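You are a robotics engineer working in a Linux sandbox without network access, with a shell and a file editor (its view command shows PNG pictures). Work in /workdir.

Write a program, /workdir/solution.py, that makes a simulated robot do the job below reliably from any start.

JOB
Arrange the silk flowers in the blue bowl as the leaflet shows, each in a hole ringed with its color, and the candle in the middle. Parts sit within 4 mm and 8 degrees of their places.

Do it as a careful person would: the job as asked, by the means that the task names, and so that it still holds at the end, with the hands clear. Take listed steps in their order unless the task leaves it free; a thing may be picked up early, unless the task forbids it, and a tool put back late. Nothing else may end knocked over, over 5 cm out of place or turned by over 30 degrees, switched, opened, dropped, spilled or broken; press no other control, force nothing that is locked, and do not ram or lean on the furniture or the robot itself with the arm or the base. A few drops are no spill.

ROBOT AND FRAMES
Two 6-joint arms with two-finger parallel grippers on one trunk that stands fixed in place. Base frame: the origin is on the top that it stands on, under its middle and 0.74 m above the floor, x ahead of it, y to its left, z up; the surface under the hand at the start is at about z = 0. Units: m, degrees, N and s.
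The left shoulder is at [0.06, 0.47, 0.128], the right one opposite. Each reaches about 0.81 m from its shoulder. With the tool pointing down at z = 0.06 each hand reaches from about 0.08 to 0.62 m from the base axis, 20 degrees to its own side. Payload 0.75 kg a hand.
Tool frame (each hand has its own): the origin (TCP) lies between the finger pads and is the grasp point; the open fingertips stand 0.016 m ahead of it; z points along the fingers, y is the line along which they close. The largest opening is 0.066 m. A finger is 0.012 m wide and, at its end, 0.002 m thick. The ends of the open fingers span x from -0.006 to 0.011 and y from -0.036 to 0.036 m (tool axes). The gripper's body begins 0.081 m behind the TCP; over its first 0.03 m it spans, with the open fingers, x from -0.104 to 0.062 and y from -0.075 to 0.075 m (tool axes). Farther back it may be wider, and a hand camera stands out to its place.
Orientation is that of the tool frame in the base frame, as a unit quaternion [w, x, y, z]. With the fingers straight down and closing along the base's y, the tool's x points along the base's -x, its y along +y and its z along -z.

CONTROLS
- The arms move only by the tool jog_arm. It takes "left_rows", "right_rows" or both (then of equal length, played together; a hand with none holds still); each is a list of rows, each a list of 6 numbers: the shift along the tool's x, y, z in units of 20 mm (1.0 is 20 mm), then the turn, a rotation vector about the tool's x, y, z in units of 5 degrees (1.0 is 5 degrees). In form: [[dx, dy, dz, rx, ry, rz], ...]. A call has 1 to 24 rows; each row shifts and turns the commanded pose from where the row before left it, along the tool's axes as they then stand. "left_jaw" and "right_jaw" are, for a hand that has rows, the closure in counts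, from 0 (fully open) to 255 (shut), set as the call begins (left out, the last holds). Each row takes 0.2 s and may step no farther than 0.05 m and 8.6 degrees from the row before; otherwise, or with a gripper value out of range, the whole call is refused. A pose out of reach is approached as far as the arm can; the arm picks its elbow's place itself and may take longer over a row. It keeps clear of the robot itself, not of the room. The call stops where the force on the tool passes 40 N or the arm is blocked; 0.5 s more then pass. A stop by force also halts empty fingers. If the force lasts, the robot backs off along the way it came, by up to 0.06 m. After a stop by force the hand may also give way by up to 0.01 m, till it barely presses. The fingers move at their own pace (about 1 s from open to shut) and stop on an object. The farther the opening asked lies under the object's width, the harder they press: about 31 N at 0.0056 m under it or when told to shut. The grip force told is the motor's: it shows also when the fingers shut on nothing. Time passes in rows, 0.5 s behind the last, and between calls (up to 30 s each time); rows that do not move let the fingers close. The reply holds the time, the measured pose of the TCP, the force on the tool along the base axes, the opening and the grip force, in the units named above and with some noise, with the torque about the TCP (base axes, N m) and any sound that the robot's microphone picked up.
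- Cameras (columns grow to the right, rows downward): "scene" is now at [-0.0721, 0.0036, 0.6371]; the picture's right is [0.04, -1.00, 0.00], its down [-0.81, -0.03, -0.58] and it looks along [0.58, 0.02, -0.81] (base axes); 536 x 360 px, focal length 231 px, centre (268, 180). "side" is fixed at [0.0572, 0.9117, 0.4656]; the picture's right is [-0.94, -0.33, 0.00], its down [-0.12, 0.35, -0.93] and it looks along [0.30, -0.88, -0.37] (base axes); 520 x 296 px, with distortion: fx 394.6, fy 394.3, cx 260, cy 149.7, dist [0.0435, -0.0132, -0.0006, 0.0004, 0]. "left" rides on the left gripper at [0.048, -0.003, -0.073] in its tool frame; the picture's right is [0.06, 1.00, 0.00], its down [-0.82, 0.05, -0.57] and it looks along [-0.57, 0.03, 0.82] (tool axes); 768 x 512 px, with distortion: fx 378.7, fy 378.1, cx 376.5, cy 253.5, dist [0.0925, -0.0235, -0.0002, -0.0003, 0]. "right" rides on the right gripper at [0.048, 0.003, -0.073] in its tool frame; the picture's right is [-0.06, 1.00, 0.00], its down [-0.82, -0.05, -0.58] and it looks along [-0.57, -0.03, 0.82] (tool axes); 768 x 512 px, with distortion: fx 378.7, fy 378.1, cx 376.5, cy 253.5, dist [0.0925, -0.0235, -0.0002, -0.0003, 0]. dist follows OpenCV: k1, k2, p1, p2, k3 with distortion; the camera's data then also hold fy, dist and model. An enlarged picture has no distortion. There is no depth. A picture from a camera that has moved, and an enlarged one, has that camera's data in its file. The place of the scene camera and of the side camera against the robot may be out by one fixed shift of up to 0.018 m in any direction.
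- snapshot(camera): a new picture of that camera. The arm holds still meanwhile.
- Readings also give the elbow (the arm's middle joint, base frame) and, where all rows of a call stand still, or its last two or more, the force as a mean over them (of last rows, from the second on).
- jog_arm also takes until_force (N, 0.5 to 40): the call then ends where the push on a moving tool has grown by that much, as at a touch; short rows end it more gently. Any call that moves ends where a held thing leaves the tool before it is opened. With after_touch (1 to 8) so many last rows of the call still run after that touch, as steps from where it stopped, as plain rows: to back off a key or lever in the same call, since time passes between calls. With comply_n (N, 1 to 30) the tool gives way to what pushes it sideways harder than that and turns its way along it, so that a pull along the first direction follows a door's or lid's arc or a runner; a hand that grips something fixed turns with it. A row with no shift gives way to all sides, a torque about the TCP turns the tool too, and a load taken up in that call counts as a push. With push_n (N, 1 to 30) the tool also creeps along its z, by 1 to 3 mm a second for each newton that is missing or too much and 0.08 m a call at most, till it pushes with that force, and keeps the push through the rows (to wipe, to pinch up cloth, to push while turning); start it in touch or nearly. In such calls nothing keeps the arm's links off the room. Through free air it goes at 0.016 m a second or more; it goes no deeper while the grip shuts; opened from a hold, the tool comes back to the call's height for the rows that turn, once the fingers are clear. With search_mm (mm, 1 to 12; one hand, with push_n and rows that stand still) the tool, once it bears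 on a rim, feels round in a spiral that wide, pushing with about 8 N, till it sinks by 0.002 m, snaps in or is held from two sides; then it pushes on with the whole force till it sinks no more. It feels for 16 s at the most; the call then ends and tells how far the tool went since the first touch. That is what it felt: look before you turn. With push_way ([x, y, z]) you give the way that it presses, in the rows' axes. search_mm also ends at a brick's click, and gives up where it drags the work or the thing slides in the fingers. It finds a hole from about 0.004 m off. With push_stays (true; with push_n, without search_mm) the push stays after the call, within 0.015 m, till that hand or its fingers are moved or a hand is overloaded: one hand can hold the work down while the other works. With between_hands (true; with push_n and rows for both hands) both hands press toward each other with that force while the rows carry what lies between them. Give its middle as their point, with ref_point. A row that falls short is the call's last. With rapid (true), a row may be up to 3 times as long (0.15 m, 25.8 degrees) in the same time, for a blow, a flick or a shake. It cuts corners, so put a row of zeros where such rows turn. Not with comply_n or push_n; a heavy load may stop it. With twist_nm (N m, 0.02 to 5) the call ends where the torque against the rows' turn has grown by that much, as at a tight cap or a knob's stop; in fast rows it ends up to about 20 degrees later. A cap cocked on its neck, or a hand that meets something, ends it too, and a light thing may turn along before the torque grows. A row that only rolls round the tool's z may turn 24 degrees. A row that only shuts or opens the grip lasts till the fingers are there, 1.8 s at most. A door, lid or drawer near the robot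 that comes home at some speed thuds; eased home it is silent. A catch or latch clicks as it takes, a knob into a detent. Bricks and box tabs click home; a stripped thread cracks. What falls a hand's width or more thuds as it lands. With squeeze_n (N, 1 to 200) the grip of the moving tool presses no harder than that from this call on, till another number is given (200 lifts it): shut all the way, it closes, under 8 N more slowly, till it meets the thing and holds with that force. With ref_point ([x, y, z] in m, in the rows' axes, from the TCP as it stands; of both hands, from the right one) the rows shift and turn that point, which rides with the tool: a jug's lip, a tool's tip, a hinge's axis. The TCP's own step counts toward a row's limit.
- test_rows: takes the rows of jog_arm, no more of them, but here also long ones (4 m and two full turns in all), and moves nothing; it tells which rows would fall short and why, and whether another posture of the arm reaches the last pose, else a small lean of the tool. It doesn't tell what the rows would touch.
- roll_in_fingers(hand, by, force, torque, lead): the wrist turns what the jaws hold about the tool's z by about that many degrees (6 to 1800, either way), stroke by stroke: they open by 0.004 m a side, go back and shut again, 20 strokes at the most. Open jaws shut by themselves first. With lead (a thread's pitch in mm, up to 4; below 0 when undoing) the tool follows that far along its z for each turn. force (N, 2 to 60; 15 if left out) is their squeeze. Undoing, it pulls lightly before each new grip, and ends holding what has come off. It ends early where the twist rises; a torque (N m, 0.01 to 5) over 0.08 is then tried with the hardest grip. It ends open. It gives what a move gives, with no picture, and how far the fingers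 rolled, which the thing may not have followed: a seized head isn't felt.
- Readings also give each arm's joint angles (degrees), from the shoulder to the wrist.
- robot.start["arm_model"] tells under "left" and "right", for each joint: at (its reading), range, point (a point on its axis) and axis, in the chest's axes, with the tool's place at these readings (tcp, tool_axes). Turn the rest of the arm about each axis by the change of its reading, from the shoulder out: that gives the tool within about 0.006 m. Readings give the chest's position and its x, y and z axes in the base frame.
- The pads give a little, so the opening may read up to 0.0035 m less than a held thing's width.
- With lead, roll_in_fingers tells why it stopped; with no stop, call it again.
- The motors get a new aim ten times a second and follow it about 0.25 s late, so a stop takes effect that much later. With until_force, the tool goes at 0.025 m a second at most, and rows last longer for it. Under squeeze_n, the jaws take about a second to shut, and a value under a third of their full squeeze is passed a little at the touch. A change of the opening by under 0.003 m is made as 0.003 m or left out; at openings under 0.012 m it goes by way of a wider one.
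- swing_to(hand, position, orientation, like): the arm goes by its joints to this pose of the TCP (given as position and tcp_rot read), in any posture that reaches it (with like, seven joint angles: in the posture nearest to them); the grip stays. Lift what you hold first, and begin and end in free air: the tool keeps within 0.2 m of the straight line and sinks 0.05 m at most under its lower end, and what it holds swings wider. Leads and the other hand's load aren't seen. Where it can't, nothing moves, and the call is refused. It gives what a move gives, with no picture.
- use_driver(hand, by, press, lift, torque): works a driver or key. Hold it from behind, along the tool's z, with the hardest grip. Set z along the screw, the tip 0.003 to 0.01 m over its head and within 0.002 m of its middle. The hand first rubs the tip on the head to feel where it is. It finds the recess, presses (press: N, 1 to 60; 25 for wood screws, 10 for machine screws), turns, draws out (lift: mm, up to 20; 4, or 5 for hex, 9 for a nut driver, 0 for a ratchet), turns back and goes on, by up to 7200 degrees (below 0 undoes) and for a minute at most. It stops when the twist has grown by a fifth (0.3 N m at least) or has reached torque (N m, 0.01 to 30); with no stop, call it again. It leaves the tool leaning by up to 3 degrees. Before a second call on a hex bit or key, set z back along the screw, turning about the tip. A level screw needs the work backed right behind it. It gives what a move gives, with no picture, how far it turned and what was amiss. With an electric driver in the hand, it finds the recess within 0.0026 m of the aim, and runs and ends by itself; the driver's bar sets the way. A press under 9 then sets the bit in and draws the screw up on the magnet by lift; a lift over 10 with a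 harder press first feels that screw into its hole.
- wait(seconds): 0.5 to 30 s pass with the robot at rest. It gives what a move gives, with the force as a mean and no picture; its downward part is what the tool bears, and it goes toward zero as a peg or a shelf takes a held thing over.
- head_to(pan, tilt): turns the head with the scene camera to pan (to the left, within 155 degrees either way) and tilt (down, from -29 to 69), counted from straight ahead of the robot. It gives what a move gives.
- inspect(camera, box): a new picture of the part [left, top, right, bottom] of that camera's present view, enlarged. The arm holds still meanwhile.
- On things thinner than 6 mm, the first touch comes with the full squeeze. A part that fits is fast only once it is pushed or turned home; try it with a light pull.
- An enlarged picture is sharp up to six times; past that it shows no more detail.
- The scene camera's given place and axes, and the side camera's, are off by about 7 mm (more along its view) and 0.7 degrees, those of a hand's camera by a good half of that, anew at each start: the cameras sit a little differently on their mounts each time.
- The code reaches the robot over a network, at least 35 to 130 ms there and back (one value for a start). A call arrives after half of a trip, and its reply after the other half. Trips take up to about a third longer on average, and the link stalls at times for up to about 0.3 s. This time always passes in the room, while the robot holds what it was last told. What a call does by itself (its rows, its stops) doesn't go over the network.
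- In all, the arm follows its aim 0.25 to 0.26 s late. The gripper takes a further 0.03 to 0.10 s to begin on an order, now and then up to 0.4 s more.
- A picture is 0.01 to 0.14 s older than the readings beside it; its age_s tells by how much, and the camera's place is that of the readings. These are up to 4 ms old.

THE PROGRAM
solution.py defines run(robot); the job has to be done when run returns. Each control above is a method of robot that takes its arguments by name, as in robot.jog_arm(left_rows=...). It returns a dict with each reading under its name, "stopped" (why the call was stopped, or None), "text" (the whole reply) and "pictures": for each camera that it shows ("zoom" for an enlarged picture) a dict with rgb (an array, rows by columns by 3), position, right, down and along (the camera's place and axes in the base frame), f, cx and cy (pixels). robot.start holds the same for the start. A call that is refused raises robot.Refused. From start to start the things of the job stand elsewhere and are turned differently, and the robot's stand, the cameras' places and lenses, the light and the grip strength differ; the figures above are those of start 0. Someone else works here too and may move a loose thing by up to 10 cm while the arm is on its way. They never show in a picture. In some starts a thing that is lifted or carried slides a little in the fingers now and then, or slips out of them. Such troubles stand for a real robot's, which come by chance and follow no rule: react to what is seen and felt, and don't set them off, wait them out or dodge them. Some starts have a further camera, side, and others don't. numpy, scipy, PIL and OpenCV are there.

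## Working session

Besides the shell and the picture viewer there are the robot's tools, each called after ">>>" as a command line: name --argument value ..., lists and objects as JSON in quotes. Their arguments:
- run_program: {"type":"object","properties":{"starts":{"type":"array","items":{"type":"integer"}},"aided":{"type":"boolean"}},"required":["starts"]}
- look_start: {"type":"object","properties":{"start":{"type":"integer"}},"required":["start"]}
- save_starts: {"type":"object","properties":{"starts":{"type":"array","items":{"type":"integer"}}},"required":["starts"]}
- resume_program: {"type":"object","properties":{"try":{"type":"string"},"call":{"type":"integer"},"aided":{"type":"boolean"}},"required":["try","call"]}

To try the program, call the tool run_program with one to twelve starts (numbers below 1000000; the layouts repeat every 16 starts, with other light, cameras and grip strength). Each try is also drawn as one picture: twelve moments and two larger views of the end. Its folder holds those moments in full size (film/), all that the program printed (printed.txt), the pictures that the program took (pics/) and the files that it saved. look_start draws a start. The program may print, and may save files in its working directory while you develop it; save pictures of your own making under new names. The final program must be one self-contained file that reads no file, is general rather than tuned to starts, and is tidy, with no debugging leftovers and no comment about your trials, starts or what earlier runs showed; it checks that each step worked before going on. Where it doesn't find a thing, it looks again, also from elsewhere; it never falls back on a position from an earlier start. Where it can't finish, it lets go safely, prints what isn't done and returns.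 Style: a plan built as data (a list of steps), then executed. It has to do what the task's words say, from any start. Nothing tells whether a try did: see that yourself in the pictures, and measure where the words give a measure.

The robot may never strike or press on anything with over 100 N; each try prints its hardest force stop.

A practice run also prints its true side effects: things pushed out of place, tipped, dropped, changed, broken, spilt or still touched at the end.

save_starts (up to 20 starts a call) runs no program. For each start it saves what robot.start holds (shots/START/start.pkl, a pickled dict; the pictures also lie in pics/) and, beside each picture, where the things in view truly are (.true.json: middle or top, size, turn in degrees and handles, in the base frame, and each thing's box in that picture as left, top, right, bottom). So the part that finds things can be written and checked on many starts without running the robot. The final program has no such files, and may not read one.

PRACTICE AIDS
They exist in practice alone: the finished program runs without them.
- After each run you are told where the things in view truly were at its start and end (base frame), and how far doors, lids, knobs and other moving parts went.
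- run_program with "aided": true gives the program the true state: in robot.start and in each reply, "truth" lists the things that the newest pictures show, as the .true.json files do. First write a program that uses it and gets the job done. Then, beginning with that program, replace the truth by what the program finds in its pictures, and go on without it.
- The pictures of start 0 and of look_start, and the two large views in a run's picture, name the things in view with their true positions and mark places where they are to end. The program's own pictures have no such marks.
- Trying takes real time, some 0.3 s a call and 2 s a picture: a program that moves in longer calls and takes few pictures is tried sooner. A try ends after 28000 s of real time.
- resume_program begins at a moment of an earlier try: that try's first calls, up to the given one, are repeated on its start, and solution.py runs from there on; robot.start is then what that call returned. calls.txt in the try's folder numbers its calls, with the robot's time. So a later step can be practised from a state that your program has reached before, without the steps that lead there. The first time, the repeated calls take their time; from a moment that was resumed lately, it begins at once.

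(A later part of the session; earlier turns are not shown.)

>>> run_program --starts '[32,34,45,51,52,54,55,56,57,59,63,53]' --aided true

```text
start 32: the program ran to its end; ended at 1263 s after 673 calls; force stops 0; side effects: none; picture: runs/021_start32/film.png
truly, at the start (base frame, m): footed bowl middle [0.421, 0.144, 0.036], turned -83.0 degrees; flower frog middle [0.254, 0.382, 0.027], turned -116.0 degrees; white silk chrysanthemum middle [0.331, -0.287, 0.016], turned -130.0 degrees; red silk rose middle [0.256, -0.058, 0.013], turned -177.0 degrees; white silk chrysanthemum middle [0.519, 0.317, 0.016], turned -89.0 degrees; red silk rose middle [0.125, 0.104, 0.013], turned -104.0 degrees; white silk chrysanthemum middle [0.424, 0.289, 0.016], turned -112.0 degrees; red silk rose middle [0.504, -0.25, 0.013], turned 39.0 degrees; yellow silk tulip middle [0.521, -0.104, 0.011], turned -178.0 degrees; yellow silk tulip middle [0.418, -0.296, 0.011], turned 93.0 degrees; yellow silk tulip middle [0.234, -0.248, 0.011], turned -156.0 degrees; taper candle middle [0.434, 0.517, 0.102], turned -83.0 degrees; stem holder middle [0.31, -0.13, 0.018], turned -90.0 degrees; stem holder middle [0.42, -0.13, 0.018], turned -90.0 degrees; centerpiece leaflet middle [0.673, 0.18, 0.133], turned -87.0 degrees; stem holder middle [0.442, 0.45, 0.018], turned -83.0 degrees
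truly, at the end (base frame, m): footed bowl middle [0.421, 0.144, 0.036], turned -83.0 degrees; flower frog middle [0.42, 0.143, 0.074], turned -14.0 degrees; white silk chrysanthemum middle [0.38, 0.099, 0.105], turned 46.0 degrees; red silk rose middle [0.439, 0.086, 0.105], turned 8.0 degrees; white silk chrysanthemum middle [0.478, 0.128, 0.105], turned -71.0 degrees; red silk rose middle [0.46, 0.187, 0.106], turned -141.0 degrees; white silk chrysanthemum middle [0.403, 0.201, 0.105], turned -25.0 degrees; red silk rose middle [0.361, 0.156, 0.106], turned -89.0 degrees; yellow silk tulip middle [0.39, 0.174, 0.138], turned 74.0 degrees; yellow silk tulip middle [0.41, 0.101, 0.138], turned -179.0 degrees; yellow silk tulip middle [0.461, 0.157, 0.138], turned -32.0 degrees; taper candle middle [0.434, 0.517, 0.102], turned -83.0 degrees; stem holder middle [0.442, 0.45, 0.018], turned -83.0 degrees
set red rose 3: the right arm was stopped on its way (stopped in row 10 (right hand): the held thing left the tool; the commanded pose is now the measured one)
The centerpiece is done.

start 34: the program ran to its end; ended at 1244 s after 659 calls; force stops 0; side effects: none; picture: runs/021_start34/film.png
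truly, at the start (base frame, m): footed bowl middle [0.348, 0.023, 0.036], turned -9.0 degrees; flower frog middle [0.269, 0.21, 0.027], turned -96.0 degrees; white silk chrysanthemum middle [0.217, -0.339, 0.016], turned -138.0 degrees; red silk rose middle [0.188, -0.124, 0.017], turned -156.0 degrees; white silk chrysanthemum middle [0.516, 0.356, 0.016], turned -97.0 degrees; red silk rose middle [0.303, -0.433, 0.013], turned 136.0 degrees; white silk chrysanthemum middle [0.305, 0.371, 0.016], turned -55.0 degrees; red silk rose middle [0.528, -0.397, 0.013], turned 101.0 degrees; yellow silk tulip middle [0.197, -0.076, 0.011], turned 126.0 degrees; yellow silk tulip middle [0.601, -0.258, 0.01], turned -153.0 degrees; yellow silk tulip middle [0.574, -0.299, 0.011], turned 24.0 degrees; taper candle middle [0.432, 0.398, 0.102], turned -94.0 degrees; stem holder middle [0.29, -0.255, 0.018], turned -85.0 degrees; stem holder middle [0.42, -0.23, 0.018], turned -90.0 degrees; stem holder middle [0.428, 0.33, 0.018], turned -94.0 degrees; centerpiece leaflet middle [0.67, 0.074, 0.133], turned -93.0 degrees
truly, at the end (base frame, m): footed bowl middle [0.348, 0.023, 0.036], turned -9.0 degrees; flower frog middle [0.349, 0.022, 0.074], turned -119.0 degrees; white silk chrysanthemum middle [0.318, 0.074, 0.105], turned 17.0 degrees; red silk rose middle [0.378, 0.075, 0.106], turned -168.0 degrees; white silk chrysanthemum middle [0.32, -0.031, 0.105], turned -113.0 degrees; red silk rose middle [0.381, -0.028, 0.106], turned 82.0 degrees; white silk chrysanthemum middle [0.41, 0.023, 0.105], turned -103.0 degrees; red silk rose middle [0.29, 0.022, 0.106], turned -15.0 degrees; yellow silk tulip middle [0.386, 0.044, 0.138], turned -102.0 degrees; yellow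 silk tulip middle [0.349, -0.02, 0.138], turned 8.0 degrees; yellow silk tulip middle [0.311, 0.042, 0.138], turned 91.0 degrees; taper candle middle [0.349, 0.022, 0.172], turned 117.0 degrees
The centerpiece is done.

start 45: the program ran to its end; ended at 1501 s after 804 calls; force stops 1, the hardest at 40 N; side effects: none; picture: runs/021_start45/film.png
truly, at the start (base frame, m): footed bowl middle [0.362, 0.079, 0.036], turned 2.0 degrees; flower frog middle [0.241, 0.252, 0.027], turned 94.0 degrees; white silk chrysanthemum middle [0.501, -0.203, 0.016], turned -131.0 degrees; red silk rose middle [0.219, 0.06, 0.013], turned 154.0 degrees; white silk chrysanthemum middle [0.372, 0.558, 0.016], turned 5.0 degrees; red silk rose middle [0.289, -0.182, 0.067], turned 63.0 degrees; white silk chrysanthemum middle [0.251, 0.41, 0.016], turned 88.0 degrees; red silk rose middle [0.124, -0.188, 0.013], turned -14.0 degrees; yellow silk tulip middle [0.388, -0.043, 0.011], turned -40.0 degrees; yellow silk tulip middle [0.351, -0.4, 0.011], turned 131.0 degrees; yellow silk tulip middle [0.415, -0.423, 0.016], turned -117.0 degrees; taper candle middle [0.364, 0.412, 0.102], turned -76.0 degrees; stem holder middle [0.4, -0.211, 0.018], turned -87.0 degrees; stem holder middle [0.291, -0.217, 0.018], turned -87.0 degrees; stem holder middle [0.38, 0.346, 0.018], turned -76.0 degrees; centerpiece leaflet middle [0.585, 0.086, 0.133], turned -93.0 degrees
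truly, at the end (base frame, m): footed bowl middle [0.362, 0.079, 0.036], turned 2.0 degrees; flower frog middle [0.363, 0.079, 0.074], turned -135.0 degrees; white silk chrysanthemum middle [0.421, 0.064, 0.105], turned 89.0 degrees; red silk rose middle [0.405, 0.121, 0.106], turned -150.0 degrees; white silk chrysanthemum middle [0.347, 0.137, 0.105], turned -92.0 degrees; red silk rose middle [0.378, 0.021, 0.106], turned 154.0 degrees; white silk chrysanthemum middle [0.32, 0.036, 0.105], turned -152.0 degrees; red silk rose middle [0.306, 0.095, 0.106], turned -10.0 degrees; yellow silk tulip middle [0.403, 0.091, 0.138], turned 134.0 degrees; yellow silk tulip middle [0.332, 0.11, 0.138], turned 90.0 degrees; yellow silk tulip middle [0.352, 0.038, 0.138], turned 29.0 degrees; taper candle middle [0.363, 0.079, 0.172], turned -43.0 degrees; stem holder middle [0.379, 0.346, 0.018], turned -76.0 degrees
calibrate on the frog: the frog did not stay in sight at one place
set yellow tulip 3: the left arm was stopped on its way (stopped in row 8 (left hand): the held thing left the tool; the commanded pose is now the measured one)
set yellow tulip 3: the fingers did not close on the yellow tulip
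The centerpiece is done.

start 51: the program ran to its end; ended at 1175 s after 635 calls; force stops 0; side effects: none; picture: runs/021_start51/film.png
truly, at the start (base frame, m): footed bowl middle [0.244, 0.087, 0.036], turned 112.0 degrees; flower frog middle [0.238, 0.28, 0.027], turned -79.0 degrees; white silk chrysanthemum middle [0.294, -0.368, 0.016], turned -8.0 degrees; red silk rose middle [0.13, -0.06, 0.013], turned -88.0 degrees; white silk chrysanthemum middle [0.198, 0.373, 0.016], turned 76.0 degrees; red silk rose middle [0.188, -0.327, 0.013], turned 89.0 degrees; white silk chrysanthemum middle [0.438, 0.275, 0.016], turned 40.0 degrees; red silk rose middle [0.157, -0.159, 0.013], turned 7.0 degrees; yellow silk tulip middle [0.457, 0.194, 0.011], turned 146.0 degrees; yellow silk tulip middle [0.352, -0.348, 0.011], turned 21.0 degrees; yellow silk tulip middle [0.462, -0.241, 0.011], turned -173.0 degrees; taper candle middle [0.371, 0.5, 0.102], turned -88.0 degrees; stem holder middle [0.26, -0.18, 0.018], turned -90.0 degrees; stem holder middle [0.37, -0.18, 0.018], turned -90.0 degrees; centerpiece leaflet middle [0.624, 0.142, 0.133], turned -88.0 degrees; stem holder middle [0.373, 0.432, 0.018], turned -88.0 degrees
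truly, at the end (base frame, m): footed bowl middle [0.244, 0.087, 0.036], turned 112.0 degrees; flower frog middle [0.244, 0.085, 0.074], turned -15.0 degrees; white silk chrysanthemum middle [0.202, 0.043, 0.105], turned 47.0 degrees; red silk rose middle [0.286, 0.127, 0.106], turned -161.0 degrees; white silk chrysanthemum middle [0.229, 0.144, 0.105], turned 1.0 degrees; red silk rose middle [0.187, 0.102, 0.106], turned 18.0 degrees; white silk chrysanthemum middle [0.302, 0.07, 0.105], turned -119.0 degrees; red silk rose middle [0.259, 0.028, 0.106], turned 129.0 degrees; yellow silk tulip middle [0.215, 0.117, 0.138], turned -5.0 degrees; yellow silk tulip middle [0.232, 0.044, 0.138], turned 146.0 degrees; yellow silk tulip middle [0.286, 0.096, 0.138], turned -154.0 degrees; taper candle middle [0.244, 0.085, 0.172], turned -125.0 degrees; stem holder middle [0.373, 0.432, 0.018], turned -87.0 degrees
put the frog into the bowl: the frog does not come to rest in the bowl
The centerpiece is done.

start 52: the program ran to its end; ended at 983 s after 534 calls; force stops 0; side effects: none; picture: runs/021_start52/film.png
truly, at the start (base frame, m): footed bowl middle [0.295, 0.124, 0.036], turned -171.0 degrees; flower frog middle [0.285, 0.331, 0.027], turned 140.0 degrees; white silk chrysanthemum middle [0.175, -0.316, 0.016], turned -53.0 degrees; red silk rose middle [0.378, -0.094, 0.013], turned -58.0 degrees; white silk chrysanthemum middle [0.344, 0.484, 0.016], turned -110.0 degrees; red silk rose middle [0.404, -0.467, 0.013], turned 69.0 degrees; white silk chrysanthemum middle [0.491, 0.325, 0.016], turned -49.0 degrees; red silk rose middle [0.554, -0.262, 0.013], turned 121.0 degrees; yellow silk tulip middle [0.481, 0.022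, 0.011], turned -161.0 degrees; yellow silk tulip middle [0.466, -0.402, 0.011], turned 113.0 degrees; yellow silk tulip middle [0.176, -0.232, 0.011], turned 23.0 degrees; taper candle middle [0.414, 0.441, 0.102], turned -86.0 degrees; stem holder middle [0.261, -0.217, 0.018], turned -85.0 degrees; stem holder middle [0.385, -0.274, 0.018], turned -82.0 degrees; stem holder middle [0.419, 0.373, 0.018], turned -86.0 degrees; centerpiece leaflet middle [0.676, 0.043, 0.133], turned -92.0 degrees
truly, at the end (base frame, m): footed bowl middle [0.295, 0.124, 0.036], turned -171.0 degrees; flower frog middle [0.294, 0.124, 0.074], turned 136.0 degrees; white silk chrysanthemum middle [0.25, 0.166, 0.105], turned 54.0 degrees; red silk rose middle [0.309, 0.181, 0.106], turned -106.0 degrees; white silk chrysanthemum middle [0.351, 0.141, 0.105], turned -135.0 degrees; red silk rose middle [0.338, 0.08, 0.105], turned -61.0 degrees; white silk chrysanthemum middle [0.279, 0.065, 0.105], turned -121.0 degrees; red silk rose middle [0.237, 0.107, 0.106], turned -1.0 degrees; yellow silk tulip middle [0.252, 0.135, 0.138], turned 71.0 degrees; yellow silk tulip middle [0.323, 0.154, 0.138], turned 150.0 degrees; yellow silk tulip middle [0.305, 0.082, 0.138], turned -167.0 degrees; taper candle middle [0.294, 0.124, 0.172], turned 167.0 degrees; stem holder middle [0.418, 0.373, 0.018], turned -86.0 degrees
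The centerpiece is done.

start 54: the program ran to its end; ended at 1304 s after 726 calls; force stops 0; side effects: none; picture: runs/021_start54/film.png
truly, at the start (base frame, m): footed bowl middle [0.238, 0.05, 0.036], turned 74.0 degrees; flower frog middle [0.24, 0.27, 0.027], turned -39.0 degrees; white silk chrysanthemum middle [0.278, -0.394, 0.016], turned -170.0 degrees; red silk rose middle [0.511, -0.106, 0.013], turned -162.0 degrees; white silk chrysanthemum middle [0.54, 0.347, 0.016], turned 90.0 degrees; red silk rose middle [0.135, -0.165, 0.013], turned -156.0 degrees; white silk chrysanthemum middle [0.273, 0.407, 0.016], turned -150.0 degrees; red silk rose middle [0.538, -0.029, 0.013], turned -156.0 degrees; yellow silk tulip middle [0.497, 0.118, 0.011], turned 132.0 degrees; yellow silk tulip middle [0.374, -0.39, 0.011], turned -49.0 degrees; yellow silk tulip middle [0.501, -0.263, 0.011], turned 142.0 degrees; taper candle middle [0.464, 0.437, 0.102], turned -77.0 degrees; stem holder middle [0.302, -0.22, 0.018], turned -92.0 degrees; stem holder middle [0.411, -0.223, 0.018], turned -92.0 degrees; centerpiece leaflet middle [0.669, 0.05, 0.133], turned -90.0 degrees; stem holder middle [0.48, 0.371, 0.018], turned -77.0 degrees
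truly, at the end (base frame, m): footed bowl middle [0.238, 0.05, 0.036], turned 74.0 degrees; flower frog middle [0.239, 0.049, 0.074], turned -46.0 degrees; white silk chrysanthemum middle [0.28, 0.005, 0.105], turned -20.0 degrees; red silk rose middle [0.299, 0.062, 0.105], turned 10.0 degrees; white silk chrysanthemum middle [0.18, 0.035, 0.105], turned 171.0 degrees; red silk rose middle [0.199, 0.094, 0.105], turned 42.0 degrees; white silk chrysanthemum middle [0.256, 0.107, 0.105], turned 57.0 degrees; red silk rose middle [0.223, -0.009, 0.106], turned 12.0 degrees; yellow silk tulip middle [0.206, 0.02, 0.138], turned 85.0 degrees; yellow silk tulip middle [0.23, 0.09, 0.138], turned -178.0 degrees; yellow silk tulip middle [0.279, 0.034, 0.138], turned -161.0 degrees; taper candle middle [0.239, 0.048, 0.172], turned -155.0 degrees
put the frog into the bowl: the frog does not come to rest in the bowl
put the frog into the bowl: the frog does not come to rest in the bowl
set white chrysanthemum 3: the fingers did not close on the white chrysanthemum
The centerpiece is done.

start 55: the program ran to its end; ended at 1044 s after 563 calls; force stops 0; side effects: none; picture: runs/021_start55/film.png
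truly, at the start (base frame, m): footed bowl middle [0.282, 0.113, 0.036], turned 3.0 degrees; flower frog middle [0.096, 0.261, 0.027], turned 138.0 degrees; white silk chrysanthemum middle [0.393, -0.388, 0.016], turned -161.0 degrees; red silk rose middle [0.42, 0.063, 0.013], turned 1.0 degrees; white silk chrysanthemum middle [0.35, 0.552, 0.016], turned -9.0 degrees; red silk rose middle [0.558, -0.239, 0.013], turned -156.0 degrees; white silk chrysanthemum middle [0.371, 0.254, 0.016], turned 2.0 degrees; red silk rose middle [0.195, -0.039, 0.013], turned 120.0 degrees; yellow silk tulip middle [0.287, -0.487, 0.01], turned -173.0 degrees; yellow silk tulip middle [0.238, -0.318, 0.011], turned 42.0 degrees; yellow silk tulip middle [0.477, -0.35, 0.011], turned -23.0 degrees; taper candle middle [0.383, 0.457, 0.102], turned -99.0 degrees; stem holder middle [0.352, -0.205, 0.018], turned -95.0 degrees; stem holder middle [0.462, -0.216, 0.018], turned -95.0 degrees; stem holder middle [0.372, 0.39, 0.018], turned -99.0 degrees; centerpiece leaflet middle [0.626, 0.1, 0.133], turned -91.0 degrees
truly, at the end (base frame, m): footed bowl middle [0.282, 0.113, 0.036], turned 3.0 degrees; flower frog middle [0.283, 0.112, 0.074], turned 135.0 degrees; white silk chrysanthemum middle [0.239, 0.154, 0.105], turned 65.0 degrees; red silk rose middle [0.224, 0.098, 0.106], turned 103.0 degrees; white silk chrysanthemum middle [0.268, 0.054, 0.105], turned -121.0 degrees; red silk rose middle [0.327, 0.069, 0.105], turned -61.0 degrees; white silk chrysanthemum middle [0.341, 0.128, 0.105], turned -124.0 degrees; red silk rose middle [0.296, 0.17, 0.106], turned -144.0 degrees; yellow silk tulip middle [0.313, 0.142, 0.138], turned 155.0 degrees; yellow silk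 tulip middle [0.294, 0.07, 0.138], turned -150.0 degrees; yellow silk tulip middle [0.242, 0.122, 0.138], turned 130.0 degrees; taper candle middle [0.282, 0.113, 0.172], turned -166.0 degrees; stem holder middle [0.372, 0.39, 0.018], turned -99.0 degrees
The centerpiece is done.

start 56: the program ran to its end; ended at 1137 s after 608 calls; force stops 0; side effects: none; picture: runs/021_start56/film.png
truly, at the start (base frame, m): footed bowl middle [0.227, 0.144, 0.036], turned -101.0 degrees; flower frog middle [0.257, 0.34, 0.027], turned -97.0 degrees; white silk chrysanthemum middle [0.457, -0.363, 0.016], turned 107.0 degrees; red silk rose middle [0.509, -0.102, 0.013], turned -32.0 degrees; white silk chrysanthemum middle [0.449, 0.466, 0.016], turned -137.0 degrees; red silk rose middle [0.167, -0.01, 0.013], turned -102.0 degrees; white silk chrysanthemum middle [0.385, 0.17, 0.016], turned 80.0 degrees; red silk rose middle [0.28, -0.372, 0.014], turned 123.0 degrees; yellow silk tulip middle [0.462, 0.135, 0.011], turned 168.0 degrees; yellow silk tulip middle [0.525, -0.245, 0.011], turned 162.0 degrees; yellow silk tulip middle [0.38, 0.111, 0.011], turned -44.0 degrees; taper candle middle [0.509, 0.446, 0.102], turned -108.0 degrees; stem holder middle [0.311, -0.147, 0.018], turned -90.0 degrees; stem holder middle [0.42, -0.13, 0.018], turned -90.0 degrees; stem holder middle [0.488, 0.381, 0.018], turned -108.0 degrees; centerpiece leaflet middle [0.666, 0.213, 0.133], turned -91.0 degrees
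truly, at the end (base frame, m): footed bowl middle [0.227, 0.144, 0.036], turned -101.0 degrees; flower frog middle [0.226, 0.143, 0.074], turned -119.0 degrees; white silk chrysanthemum middle [0.197, 0.091, 0.105], turned -57.0 degrees; red silk rose middle [0.164, 0.141, 0.105], turned -164.0 degrees; white silk chrysanthemum middle [0.195, 0.195, 0.105], turned -42.0 degrees; red silk rose middle [0.254, 0.196, 0.106], turned -162.0 degrees; white silk chrysanthemum middle [0.287, 0.144, 0.105], turned -131.0 degrees; red silk rose middle [0.257, 0.09, 0.105], turned -135.0 degrees; yellow silk tulip middle [0.227, 0.101, 0.138], turned -15.0 degrees; yellow silk tulip middle [0.189, 0.162, 0.138], turned -178.0 degrees; yellow silk tulip middle [0.261, 0.167, 0.138], turned 62.0 degrees; taper candle middle [0.226, 0.144, 0.172], turned 172.0 degrees
set red rose 3: the fingers did not close on the red rose
The centerpiece is done.

start 57: the program ran to its end; ended at 1457 s after 768 calls; force stops 0; side effects: none; picture: runs/021_start57/film.png
truly, at the start (base frame, m): footed bowl middle [0.375, 0.053, 0.036], turned -91.0 degrees; flower frog middle [0.197, 0.195, 0.027], turned -125.0 degrees; white silk chrysanthemum middle [0.144, -0.254, 0.016], turned -90.0 degrees; red silk rose middle [0.619, -0.313, 0.013], turned 158.0 degrees; white silk chrysanthemum middle [0.505, 0.037, 0.016], turned 95.0 degrees; red silk rose middle [0.193, -0.009, 0.013], turned -77.0 degrees; white silk chrysanthemum middle [0.333, 0.346, 0.016], turned 79.0 degrees; red silk rose middle [0.212, -0.366, 0.013], turned 119.0 degrees; yellow silk tulip middle [0.526, 0.14, 0.011], turned 12.0 degrees; yellow silk tulip middle [0.267, 0.041,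 0.011], turned 10.0 degrees; yellow silk tulip middle [0.502, -0.296, 0.011], turned 11.0 degrees; taper candle middle [0.436, 0.445, 0.102], turned -90.0 degrees; stem holder middle [0.31, -0.23, 0.018], turned -90.0 degrees; stem holder middle [0.42, -0.23, 0.018], turned -90.0 degrees; stem holder middle [0.437, 0.377, 0.018], turned -90.0 degrees; centerpiece leaflet middle [0.683, 0.022, 0.133], turned -91.0 degrees
truly, at the end (base frame, m): footed bowl middle [0.375, 0.053, 0.036], turned -91.0 degrees; flower frog middle [0.376, 0.053, 0.074], turned -31.0 degrees; white silk chrysanthemum middle [0.428, 0.022, 0.105], turned 2.0 degrees; red silk rose middle [0.377, -0.007, 0.106], turned 41.0 degrees; white silk chrysanthemum middle [0.323, 0.023, 0.105], turned -167.0 degrees; red silk rose middle [0.325, 0.082, 0.106], turned -46.0 degrees; white silk chrysanthemum middle [0.377, 0.113, 0.105], turned 41.0 degrees; red silk rose middle [0.427, 0.082, 0.106], turned -148.0 degrees; yellow silk tulip middle [0.355, 0.09, 0.138], turned 17.0 degrees; yellow silk tulip middle [0.419, 0.054, 0.138], turned 21.0 degrees; yellow silk tulip middle [0.356, 0.015, 0.138], turned -176.0 degrees; taper candle middle [0.376, 0.052, 0.172], turned 106.0 degrees
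set white chrysanthemum 3: the left arm was stopped on its way (stopped in row 16 (left hand): the held thing left the tool; the commanded pose is now the measured one)
set white chrysanthemum 3: the fingers did not close on the white chrysanthemum
The centerpiece is done.

start 59: the program ran to its end; ended at 1159 s after 623 calls; force stops 1, the hardest at 52 N; side effects: none; picture: runs/021_start59/film.png
truly, at the start (base frame, m): footed bowl middle [0.402, 0.07, 0.036], turned 89.0 degrees; flower frog middle [0.158, 0.235, 0.027], turned 157.0 degrees; white silk chrysanthemum middle [0.166, -0.145, 0.016], turned 71.0 degrees; red silk rose middle [0.248, 0.033, 0.013], turned 155.0 degrees; white silk chrysanthemum middle [0.25, 0.592, 0.016], turned -11.0 degrees; red silk rose middle [0.267, -0.359, 0.013], turned -97.0 degrees; white silk chrysanthemum middle [0.47, 0.37, 0.016], turned -98.0 degrees; red silk rose middle [0.461, -0.255, 0.013], turned -140.0 degrees; yellow silk tulip middle [0.206, -0.345, 0.011], turned -179.0 degrees; yellow silk tulip middle [0.348, -0.357, 0.011], turned 81.0 degrees; yellow silk tulip middle [0.465, -0.146, 0.011], turned 48.0 degrees; taper candle middle [0.326, 0.523, 0.102], turned -80.0 degrees; stem holder middle [0.377, -0.2, 0.018], turned -89.0 degrees; stem holder middle [0.267, -0.202, 0.018], turned -89.0 degrees; centerpiece leaflet middle [0.62, 0.085, 0.133], turned -89.0 degrees; stem holder middle [0.338, 0.456, 0.018], turned -80.0 degrees
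truly, at the end (base frame, m): footed bowl middle [0.402, 0.07, 0.036], turned 89.0 degrees; flower frog middle [0.402, 0.068, 0.074], turned 134.0 degrees; white silk chrysanthemum middle [0.46, 0.083, 0.105], turned -3.0 degrees; red silk rose middle [0.417, 0.126, 0.106], turned -154.0 degrees; white silk chrysanthemum middle [0.385, 0.01, 0.105], turned 26.0 degrees; red silk rose middle [0.445, 0.024, 0.105], turned -45.0 degrees; white silk chrysanthemum middle [0.36, 0.112, 0.105], turned -29.0 degrees; red silk rose middle [0.344, 0.053, 0.106], turned -34.0 degrees; yellow silk tulip middle [0.433, 0.097, 0.138], turned -77.0 degrees; yellow silk tulip middle [0.413, 0.027, 0.138], turned -161.0 degrees; yellow silk tulip middle [0.36, 0.08, 0.138], turned 116.0 degrees; taper candle middle [0.326, 0.523, 0.102], turned -80.0 degrees; stem holder middle [0.338, 0.456, 0.018], turned -80.0 degrees
set yellow tulip 3: the fingers did not close on the yellow tulip
set yellow tulip 3: the fingers did not close on the yellow tulip
The centerpiece is done.

start 63: the program ran to its end; ended at 1281 s after 697 calls; force stops 0; side effects: none; picture: runs/021_start63/film.png
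truly, at the start (base frame, m): footed bowl middle [0.238, 0.202, 0.036], turned 5.0 degrees; flower frog middle [0.058, 0.249, 0.027], turned -23.0 degrees; white silk chrysanthemum middle [0.107, -0.103, 0.016], turned 90.0 degrees; red silk rose middle [0.409, 0.194, 0.013], turned 51.0 degrees; white silk chrysanthemum middle [0.228, 0.503, 0.016], turned 117.0 degrees; red silk rose middle [0.385, 0.009, 0.013], turned 14.0 degrees; white silk chrysanthemum middle [0.392, 0.5, 0.016], turned 90.0 degrees; red silk rose middle [0.334, 0.109, 0.014], turned -71.0 degrees; yellow silk tulip middle [0.44, -0.109, 0.011], turned 21.0 degrees; yellow silk tulip middle [0.439, -0.27, 0.011], turned 83.0 degrees; yellow silk tulip middle [0.37, -0.214, 0.011], turned 2.0 degrees; taper candle middle [0.326, 0.504, 0.102], turned -89.0 degrees; stem holder middle [0.327, 0.436, 0.018], turned -89.0 degrees; stem holder middle [0.32, -0.13, 0.018], turned -90.0 degrees; stem holder middle [0.199, -0.132, 0.018], turned -97.0 degrees; centerpiece leaflet middle [0.583, 0.13, 0.133], turned -91.0 degrees
truly, at the end (base frame, m): footed bowl middle [0.238, 0.202, 0.036], turned 5.0 degrees; flower frog middle [0.239, 0.202, 0.074], turned 0.0 degrees; white silk chrysanthemum middle [0.209, 0.149, 0.105], turned 43.0 degrees; red silk rose middle [0.179, 0.2, 0.106], turned -76.0 degrees; white silk chrysanthemum middle [0.299, 0.201, 0.105], turned -153.0 degrees; red silk rose middle [0.268, 0.254, 0.106], turned -168.0 degrees; white silk chrysanthemum middle [0.209, 0.254, 0.105], turned -43.0 degrees; red silk rose middle [0.269, 0.147, 0.105], turned -108.0 degrees; yellow silk tulip middle [0.24, 0.159, 0.138], turned 147.0 degrees; yellow silk tulip middle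 [0.202, 0.222, 0.138], turned 167.0 degrees; yellow silk tulip middle [0.277, 0.222, 0.138], turned 164.0 degrees; taper candle middle [0.239, 0.202, 0.172], turned -149.0 degrees; stem holder middle [0.317, 0.442, 0.018], turned -95.0 degrees
set yellow tulip 3: the yellow tulip is not where it was seen
set the candle: no loose candle is in sight
set the candle: no loose candle is in sight
set the candle: the fingers did not close on the candle
The centerpiece is done.

start 53: the program ran to its end; ended at 1387 s after 759 calls; force stops 0; side effects: none; picture: runs/021_start53/film.png
truly, at the start (base frame, m): footed bowl middle [0.378, 0.119, 0.036], turned 95.0 degrees; flower frog middle [0.149, 0.276, 0.027], turned -115.0 degrees; white silk chrysanthemum middle [0.515, -0.152, 0.016], turned -108.0 degrees; red silk rose middle [0.222, -0.534, 0.014], turned -163.0 degrees; white silk chrysanthemum middle [0.373, 0.536, 0.016], turned -4.0 degrees; red silk rose middle [0.323, -0.403, 0.016], turned -70.0 degrees; white silk chrysanthemum middle [0.542, 0.342, 0.052], turned -46.0 degrees; red silk rose middle [0.188, -0.017, 0.013], turned 74.0 degrees; yellow silk tulip middle [0.416, -0.383, 0.011], turned 83.0 degrees; yellow silk tulip middle [0.306, -0.043, 0.011], turned -141.0 degrees; yellow silk tulip middle [0.362, -0.461, 0.011], turned -91.0 degrees; taper candle middle [0.406, 0.464, 0.102], turned -70.0 degrees; stem holder middle [0.363, -0.258, 0.018], turned -84.0 degrees; stem holder middle [0.228, -0.222, 0.018], turned -96.0 degrees; stem holder middle [0.429, 0.4, 0.018], turned -70.0 degrees; centerpiece leaflet middle [0.64, 0.133, 0.133], turned -84.0 degrees
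truly, at the end (base frame, m): footed bowl middle [0.378, 0.119, 0.036], turned 95.0 degrees; flower frog middle [0.379, 0.118, 0.074], turned -120.0 degrees; white silk chrysanthemum middle [0.348, 0.066, 0.105], turned 94.0 degrees; red silk rose middle [0.407, 0.065, 0.106], turned 168.0 degrees; white silk chrysanthemum middle [0.439, 0.117, 0.105], turned -49.0 degrees; red silk rose middle [0.41, 0.17, 0.105], turned -21.0 degrees; white silk chrysanthemum middle [0.348, 0.17, 0.105], turned -43.0 degrees; red silk rose middle [0.319, 0.117, 0.106], turned -49.0 degrees; yellow silk tulip middle [0.378, 0.075, 0.138], turned -174.0 degrees; yellow silk tulip middle [0.415, 0.139, 0.138], turned -10.0 degrees; yellow silk tulip middle [0.342, 0.139, 0.138], turned -115.0 degrees; taper candle middle [0.379, 0.117, 0.172], turned -132.0 degrees; stem holder middle [0.429, 0.4, 0.018], turned -69.0 degrees
set white chrysanthemum 3: no loose white chrysanthemum is in sight
set white chrysanthemum 3: no loose white chrysanthemum is in sight
set yellow tulip 2: the right arm was stopped on its way (stopped in row 4 (right hand): the held thing left the tool; the commanded pose is now the measured one)
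The centerpiece is done.
```

```bash
cd /workdir/runs; for r in 021_start32 021_start59; do grep "review\|SETBACK" $r/dev.txt | grep -v "True\] True\|True, None\] True" | sed 's/  */ /g' | cut -c1-110 | grep "candle\|SETBACK" ; done; grep -h "shows.*candle" 021_start32/dev.txt 021_start59/dev.txt | head -12;  grep -c SHORT 021*/dev.txt; grep -h bearings 021*/dev.txt | head -8
```

```text
[378|425|681s] SETBACK Setback('the right arm was stopped on its way (stopped in row 10 (right hand): the held
[390|439|701s] review candle 0 [True, None, True] False
[461|512|870s] SETBACK Setback('the fingers did not close on the yellow tulip') 
[473|526|891s] review candle 0 [True, True, True] False
[512|571|958s] SETBACK Setback('the fingers did not close on the yellow tulip') 
[622|694|1155s] review candle 0 [True, False, None] True
[390|439|701s]     shows scene candle 0.99 1.0 52.0
[390|439|701s]     shows left candle 0.0 0.5 68.0
[390|439|701s]     shows left candle 1.0 1.0 58.0
[671|750|1256s]     shows scene candle 0.0 1.0 52.0
[671|750|1256s]     shows left candle 0.0 1.0 61.0
[671|750|1256s]     shows left candle 0.4 1.0 74.0
[473|526|891s]     shows scene candle 1.0 1.0 51.0
[473|526|891s]     shows left candle 0.87 1.0 57.0
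[473|526|891s]     shows left candle 1.0 1.0 82.0
[523|584|975s]     shows scene candle 1.0 1.0 51.0
[523|584|975s]     shows left candle 0.0 1.0 64.0
[523|584|975s]     shows left candle 0.95 1.0 63.0
021_start32/dev.txt:0
021_start34/dev.txt:0
021_start45/dev.txt:0
021_start51/dev.txt:0
021_start52/dev.txt:0
021_start53/dev.txt:0
021_start54/dev.txt:0
021_start55/dev.txt:0
021_start56/dev.txt:0
021_start57/dev.txt:0
021_start59/dev.txt:0
021_start63/dev.txt:0
[2|2|3s]    bearings left [ 0.5 -0.4 -2.9]
[5|5|8s]    bearings right [-0.1 -0.1 -3. ]
[2|2|3s]    bearings left [ 0.3 -1.  -2.7]
[5|5|8s]    bearings right [ 0.4  0.6 -2.5]
[2|2|3s]    bearings left [ 0.4 -0.8 -2.5]
[5|5|8s]    bearings right [ 0.1  0.8 -3.7]
[2|2|3s]    bearings left [ 0.3 -0.4 -2.1]
[5|5|8s]    bearings right [ 0.5  0.9 -3.9]
```

```bash
cd /workdir/runs; grep -h "  review" 021_*/dev.txt | sed 's/.*review //; s/ [0-9]* \[/ [/' | sed 's/white chrysanthemum/mum/; s/red rose/rose/; s/yellow tulip/tulip/' | sort | uniq -c | awk '{$1=$1};1' | sed 's/True/T/g; s/False/F/g; s/None/-/g; s/, //g' | paste -sd';' | fold -w 200
```

```text
1 candle [FFF] F;5 candle [FFT] F;1 candle [FFT] T;3 candle [TFF] F;1 candle [TF-] T;4 candle [TFT] F;1 candle [TFT] T;1 candle [T-T] F;1 candle [TTT] F;10 candle [TTT] T;4 mum [FFF] F;1 mum [FF-] F;2
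 mum [---] T;5 mum [--T] T;3 mum [-T-] T;3 mum [-TT] T;8 mum [T--] T;11 mum [T-T] T;7 mum [TT-] T;40 mum [TTT] T;17 rose [FFF] F;1 rose [---] T;4 rose [--T] T;2 rose [-T-] T;8 rose [-TT] T;1 rose [TFT
] T;1 rose [T-F] T;12 rose [T--] T;5 rose [T-T] T;2 rose [TTF] T;6 rose [TT-] T;25 rose [TTT] T;14 tulip [FFF] F;1 tulip [FF-] F;2 tulip [F-F] F;1 tulip [F--] F;1 tulip [FTF] F;4 tulip [-FF] F;1 tulip
 [-F-] F;4 tulip [--F] F;1 tulip [-T-] T;5 tulip [-TT] T;2 tulip [T--] T;5 tulip [T-T] T;3 tulip [TT-] T;40 tulip [TTT] T
```

```bash
cd /workdir/runs; for r in 021_*; do grep -n "SETBACK" $r/dev.txt | grep -i "left the tool\|did not close\|passed its" | while IFS=: read n rest; do echo "== $r"; head -n $n $r/dev.txt | grep -v "approach\|path\|shows\| plan \|advance\|track\|survey\|review\|leaflet\| held \|STEP" | tail -n 7 | awk '/close /{c=$0; next} {if(c){print c; c=""} print}' | awk '/errand/{p=1} /close /{buf=$0} p{if(buf){print buf; buf=""} print}' | sed 's/  */ /g; s/SETBACK Setback//; s/; the commanded.*//; s/chrysanthemum/mum/' | cut -c1-135; done; done
```

```text
== 021_start32
[368|415|657s] close rose mid [ 0.513 -0.243 0.019] axis [-0.5 0.83 0.25] fit [1. 1. 1.] score 58 ERR [8.7 6.9 5.7] dtilt -3.7
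[368|415|657s] errand right lean 60 at 0.103 hole 60 [ 0.4913 -0.2074 0.0238]
[376|423|676s] at grasp [-0.5 1.8 -8.4] [-1.1 0.1 8.2]
[377|424|678s] grip 0.0334 0.032
== 021_start45
[536|599|977s] close tulip mid [ 0.092 -0.203 0.012] axis [0.59 0.8 0.1 ] fit [0.99 0.99 0.98] score 50 ERR [-2.6 -0.9 0.6] dtilt -0.8
[536|599|977s] errand left lean 45 at 0.158 hole 270 [ 0.1327 -0.1479 0.0167]
[543|606|989s] at grasp [ 2.9 -2.2 -3.4] [-1.5 4.8 -0.4]
[544|607|991s] grip 0.0238 0.023
[546|609|996s] SOUND heard: thud
== 021_start45
[624|695|1141s] close tulip mid [ 0.233 -0.218 0.012] axis [-0.01 1. 0.09] fit [0.99 1. 0.76] score 51 ERR [-4.8 1.1 2.1] dtilt -1.0
[624|695|1141s] errand right lean 90 at 0.10400000000000001 hole None [ 0.2322 -0.1496 0.0165]
[631|702|1155s] at grasp [-0.9 -0.3 -1.7] [-0.1 0.2 1.2]
[632|703|1157s] grip 0.0117 0.0060125
== 021_start53
[581|656|1046s] close tulip mid [ 0.361 -0.463 0.01 ] axis [-1. -0.05 0.09] fit [1. 1. 0.99] score 55 ERR [-5.6 -2.1 -1.2] dtilt 0.1
[581|656|1046s] errand right lean -75 at 0.158 hole 150 [ 0.2933 -0.4664 0.0157]
[588|663|1058s] at grasp [-0.2 0.9 0.3] [0.9 0.9 0.6]
[589|664|1060s] grip 0.024 0.023
== 021_start54
[368|422|654s] close chrys mid [0.548 0.352 0.017] axis [-0.02 0.98 0.19] fit [0.89 0.66 0.73] score 41 ERR [8.5 4.9 1.3] dtilt 1.3
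[368|422|654s] errand left lean 45 at 0.102 hole 120 [0.5477 0.3937 0.0239]
[376|430|672s] at grasp [ 1.3 1.2 -3.6] [ 4.7 -1. -0.5]
[377|431|674s] grip 0.0 0.036
== 021_start56
[334|375|607s] close rose mid [ 0.513 -0.106 0.015] axis [-0.34 -0.93 0.16] fit [0.92 0.91 1. ] score 55 ERR [ 3.7 -3.5 1.7] dtilt 1.9
[334|375|607s] errand right lean -45 at 0.103 hole 180 [ 0.4982 -0.1454 0.0214]
[341|382|622s] at grasp [-5.9 -0.9 -2.8] [-1.8 -0.1 0.9]
[342|383|625s] grip 0.0 0.032
== 021_start57
[225|257|432s] close chrys mid [0.507 0.035 0.017] axis [-0.06 0.98 0.2 ] fit [0.97 0.98 0.7 ] score 52 ERR [ 1.6 -1.7 0.6] dtilt 0.3
[225|257|432s] errand left lean 30 at 0.102 hole 120 [0.5042 0.0768 0.0239]
[232|264|445s] at grasp [ 3.2 -1.5 -2.5] [-3.9 2.9 3.2]
[233|265|448s] grip 0.0365 0.036
[238|272|459s] in hand turned 1.4 grip [4.4 0.1 5.7] fit [0.9976 0.9839 0.9493] axis [-0.4862 0.0185 -0.8736]
[240|275|464s] SOUND heard: thud
== 021_start57
[281|324|536s] close chrys mid [ 0.333 -0.051 0.057] axis [-0.19 -0.11 -0.98] fit [0.73 0.78 0.6 ] score 35 ERR [ 0.6 -1.1 -0.6] dtilt 
[281|324|536s] errand right lean -90 at 0.05399999999999999 hole None [ 0.3244 -0.0557 0.016 ]
[290|334|553s] at grasp [ 3.2 -0.5 -0.6] [-0.9 -2.5 1.1]
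[291|335|555s] grip 0.0163 0.0060125
== 021_start59
[450|500|847s] close tulip mid [ 0.205 -0.345 0.01 ] axis [0.04 1. 0.08] fit [1. 1. 0.99] score 48 ERR [ 0.7 0.5 -1.2] dtilt 0.4
[450|500|847s] errand right lean -90 at 0.12200000000000001 hole None [ 0.2075 -0.2763 0.0153]
[459|510|866s] at grasp [ 3.7 0.5 -5.1] [-7.6 -3.7 22.3]
[460|511|868s] grip 0.0125 0.0060125
== 021_start59
[503|562|942s] close tulip mid [ 0.214 -0.346 0.011] axis [-0.02 1. 0.07] fit [1. 0.81 0.98] score 47 ERR [-0.4 1.3 -0.5] dtilt 0.7
[503|562|942s] errand right lean 90 at 0.12200000000000001 hole None [ 0.2121 -0.2774 0.0156]
[510|569|955s] at grasp [-2.2 -5.6 -6.7] [-10.6 -8.6 32.8]
[511|570|956s] STOPPED stopped in row 1 (right hand): the force on the tool passed its limit at 52 N (the readings are from after the s
[511|570|956s] grip 0.0246 0.0060125
== 021_start63
[602|680|1105s] close candl mid [ 0.525 -0.071 0.084] axis [-0.41 0.1 -0.91] fit [0.28 0.03 1. ] score 14 ERR [ 200.3 -581.3 -18.1] dti
[602|680|1105s] errand right lean -90 at 0.039999999999999994 hole None [ 0.4968 -0.0642 0.0115]
[611|690|1122s] at grasp [-3.5 -0.3 -0.4] [-3.1 -1.2 0.8]
[612|691|1125s] grip 0.0 0.017575
```

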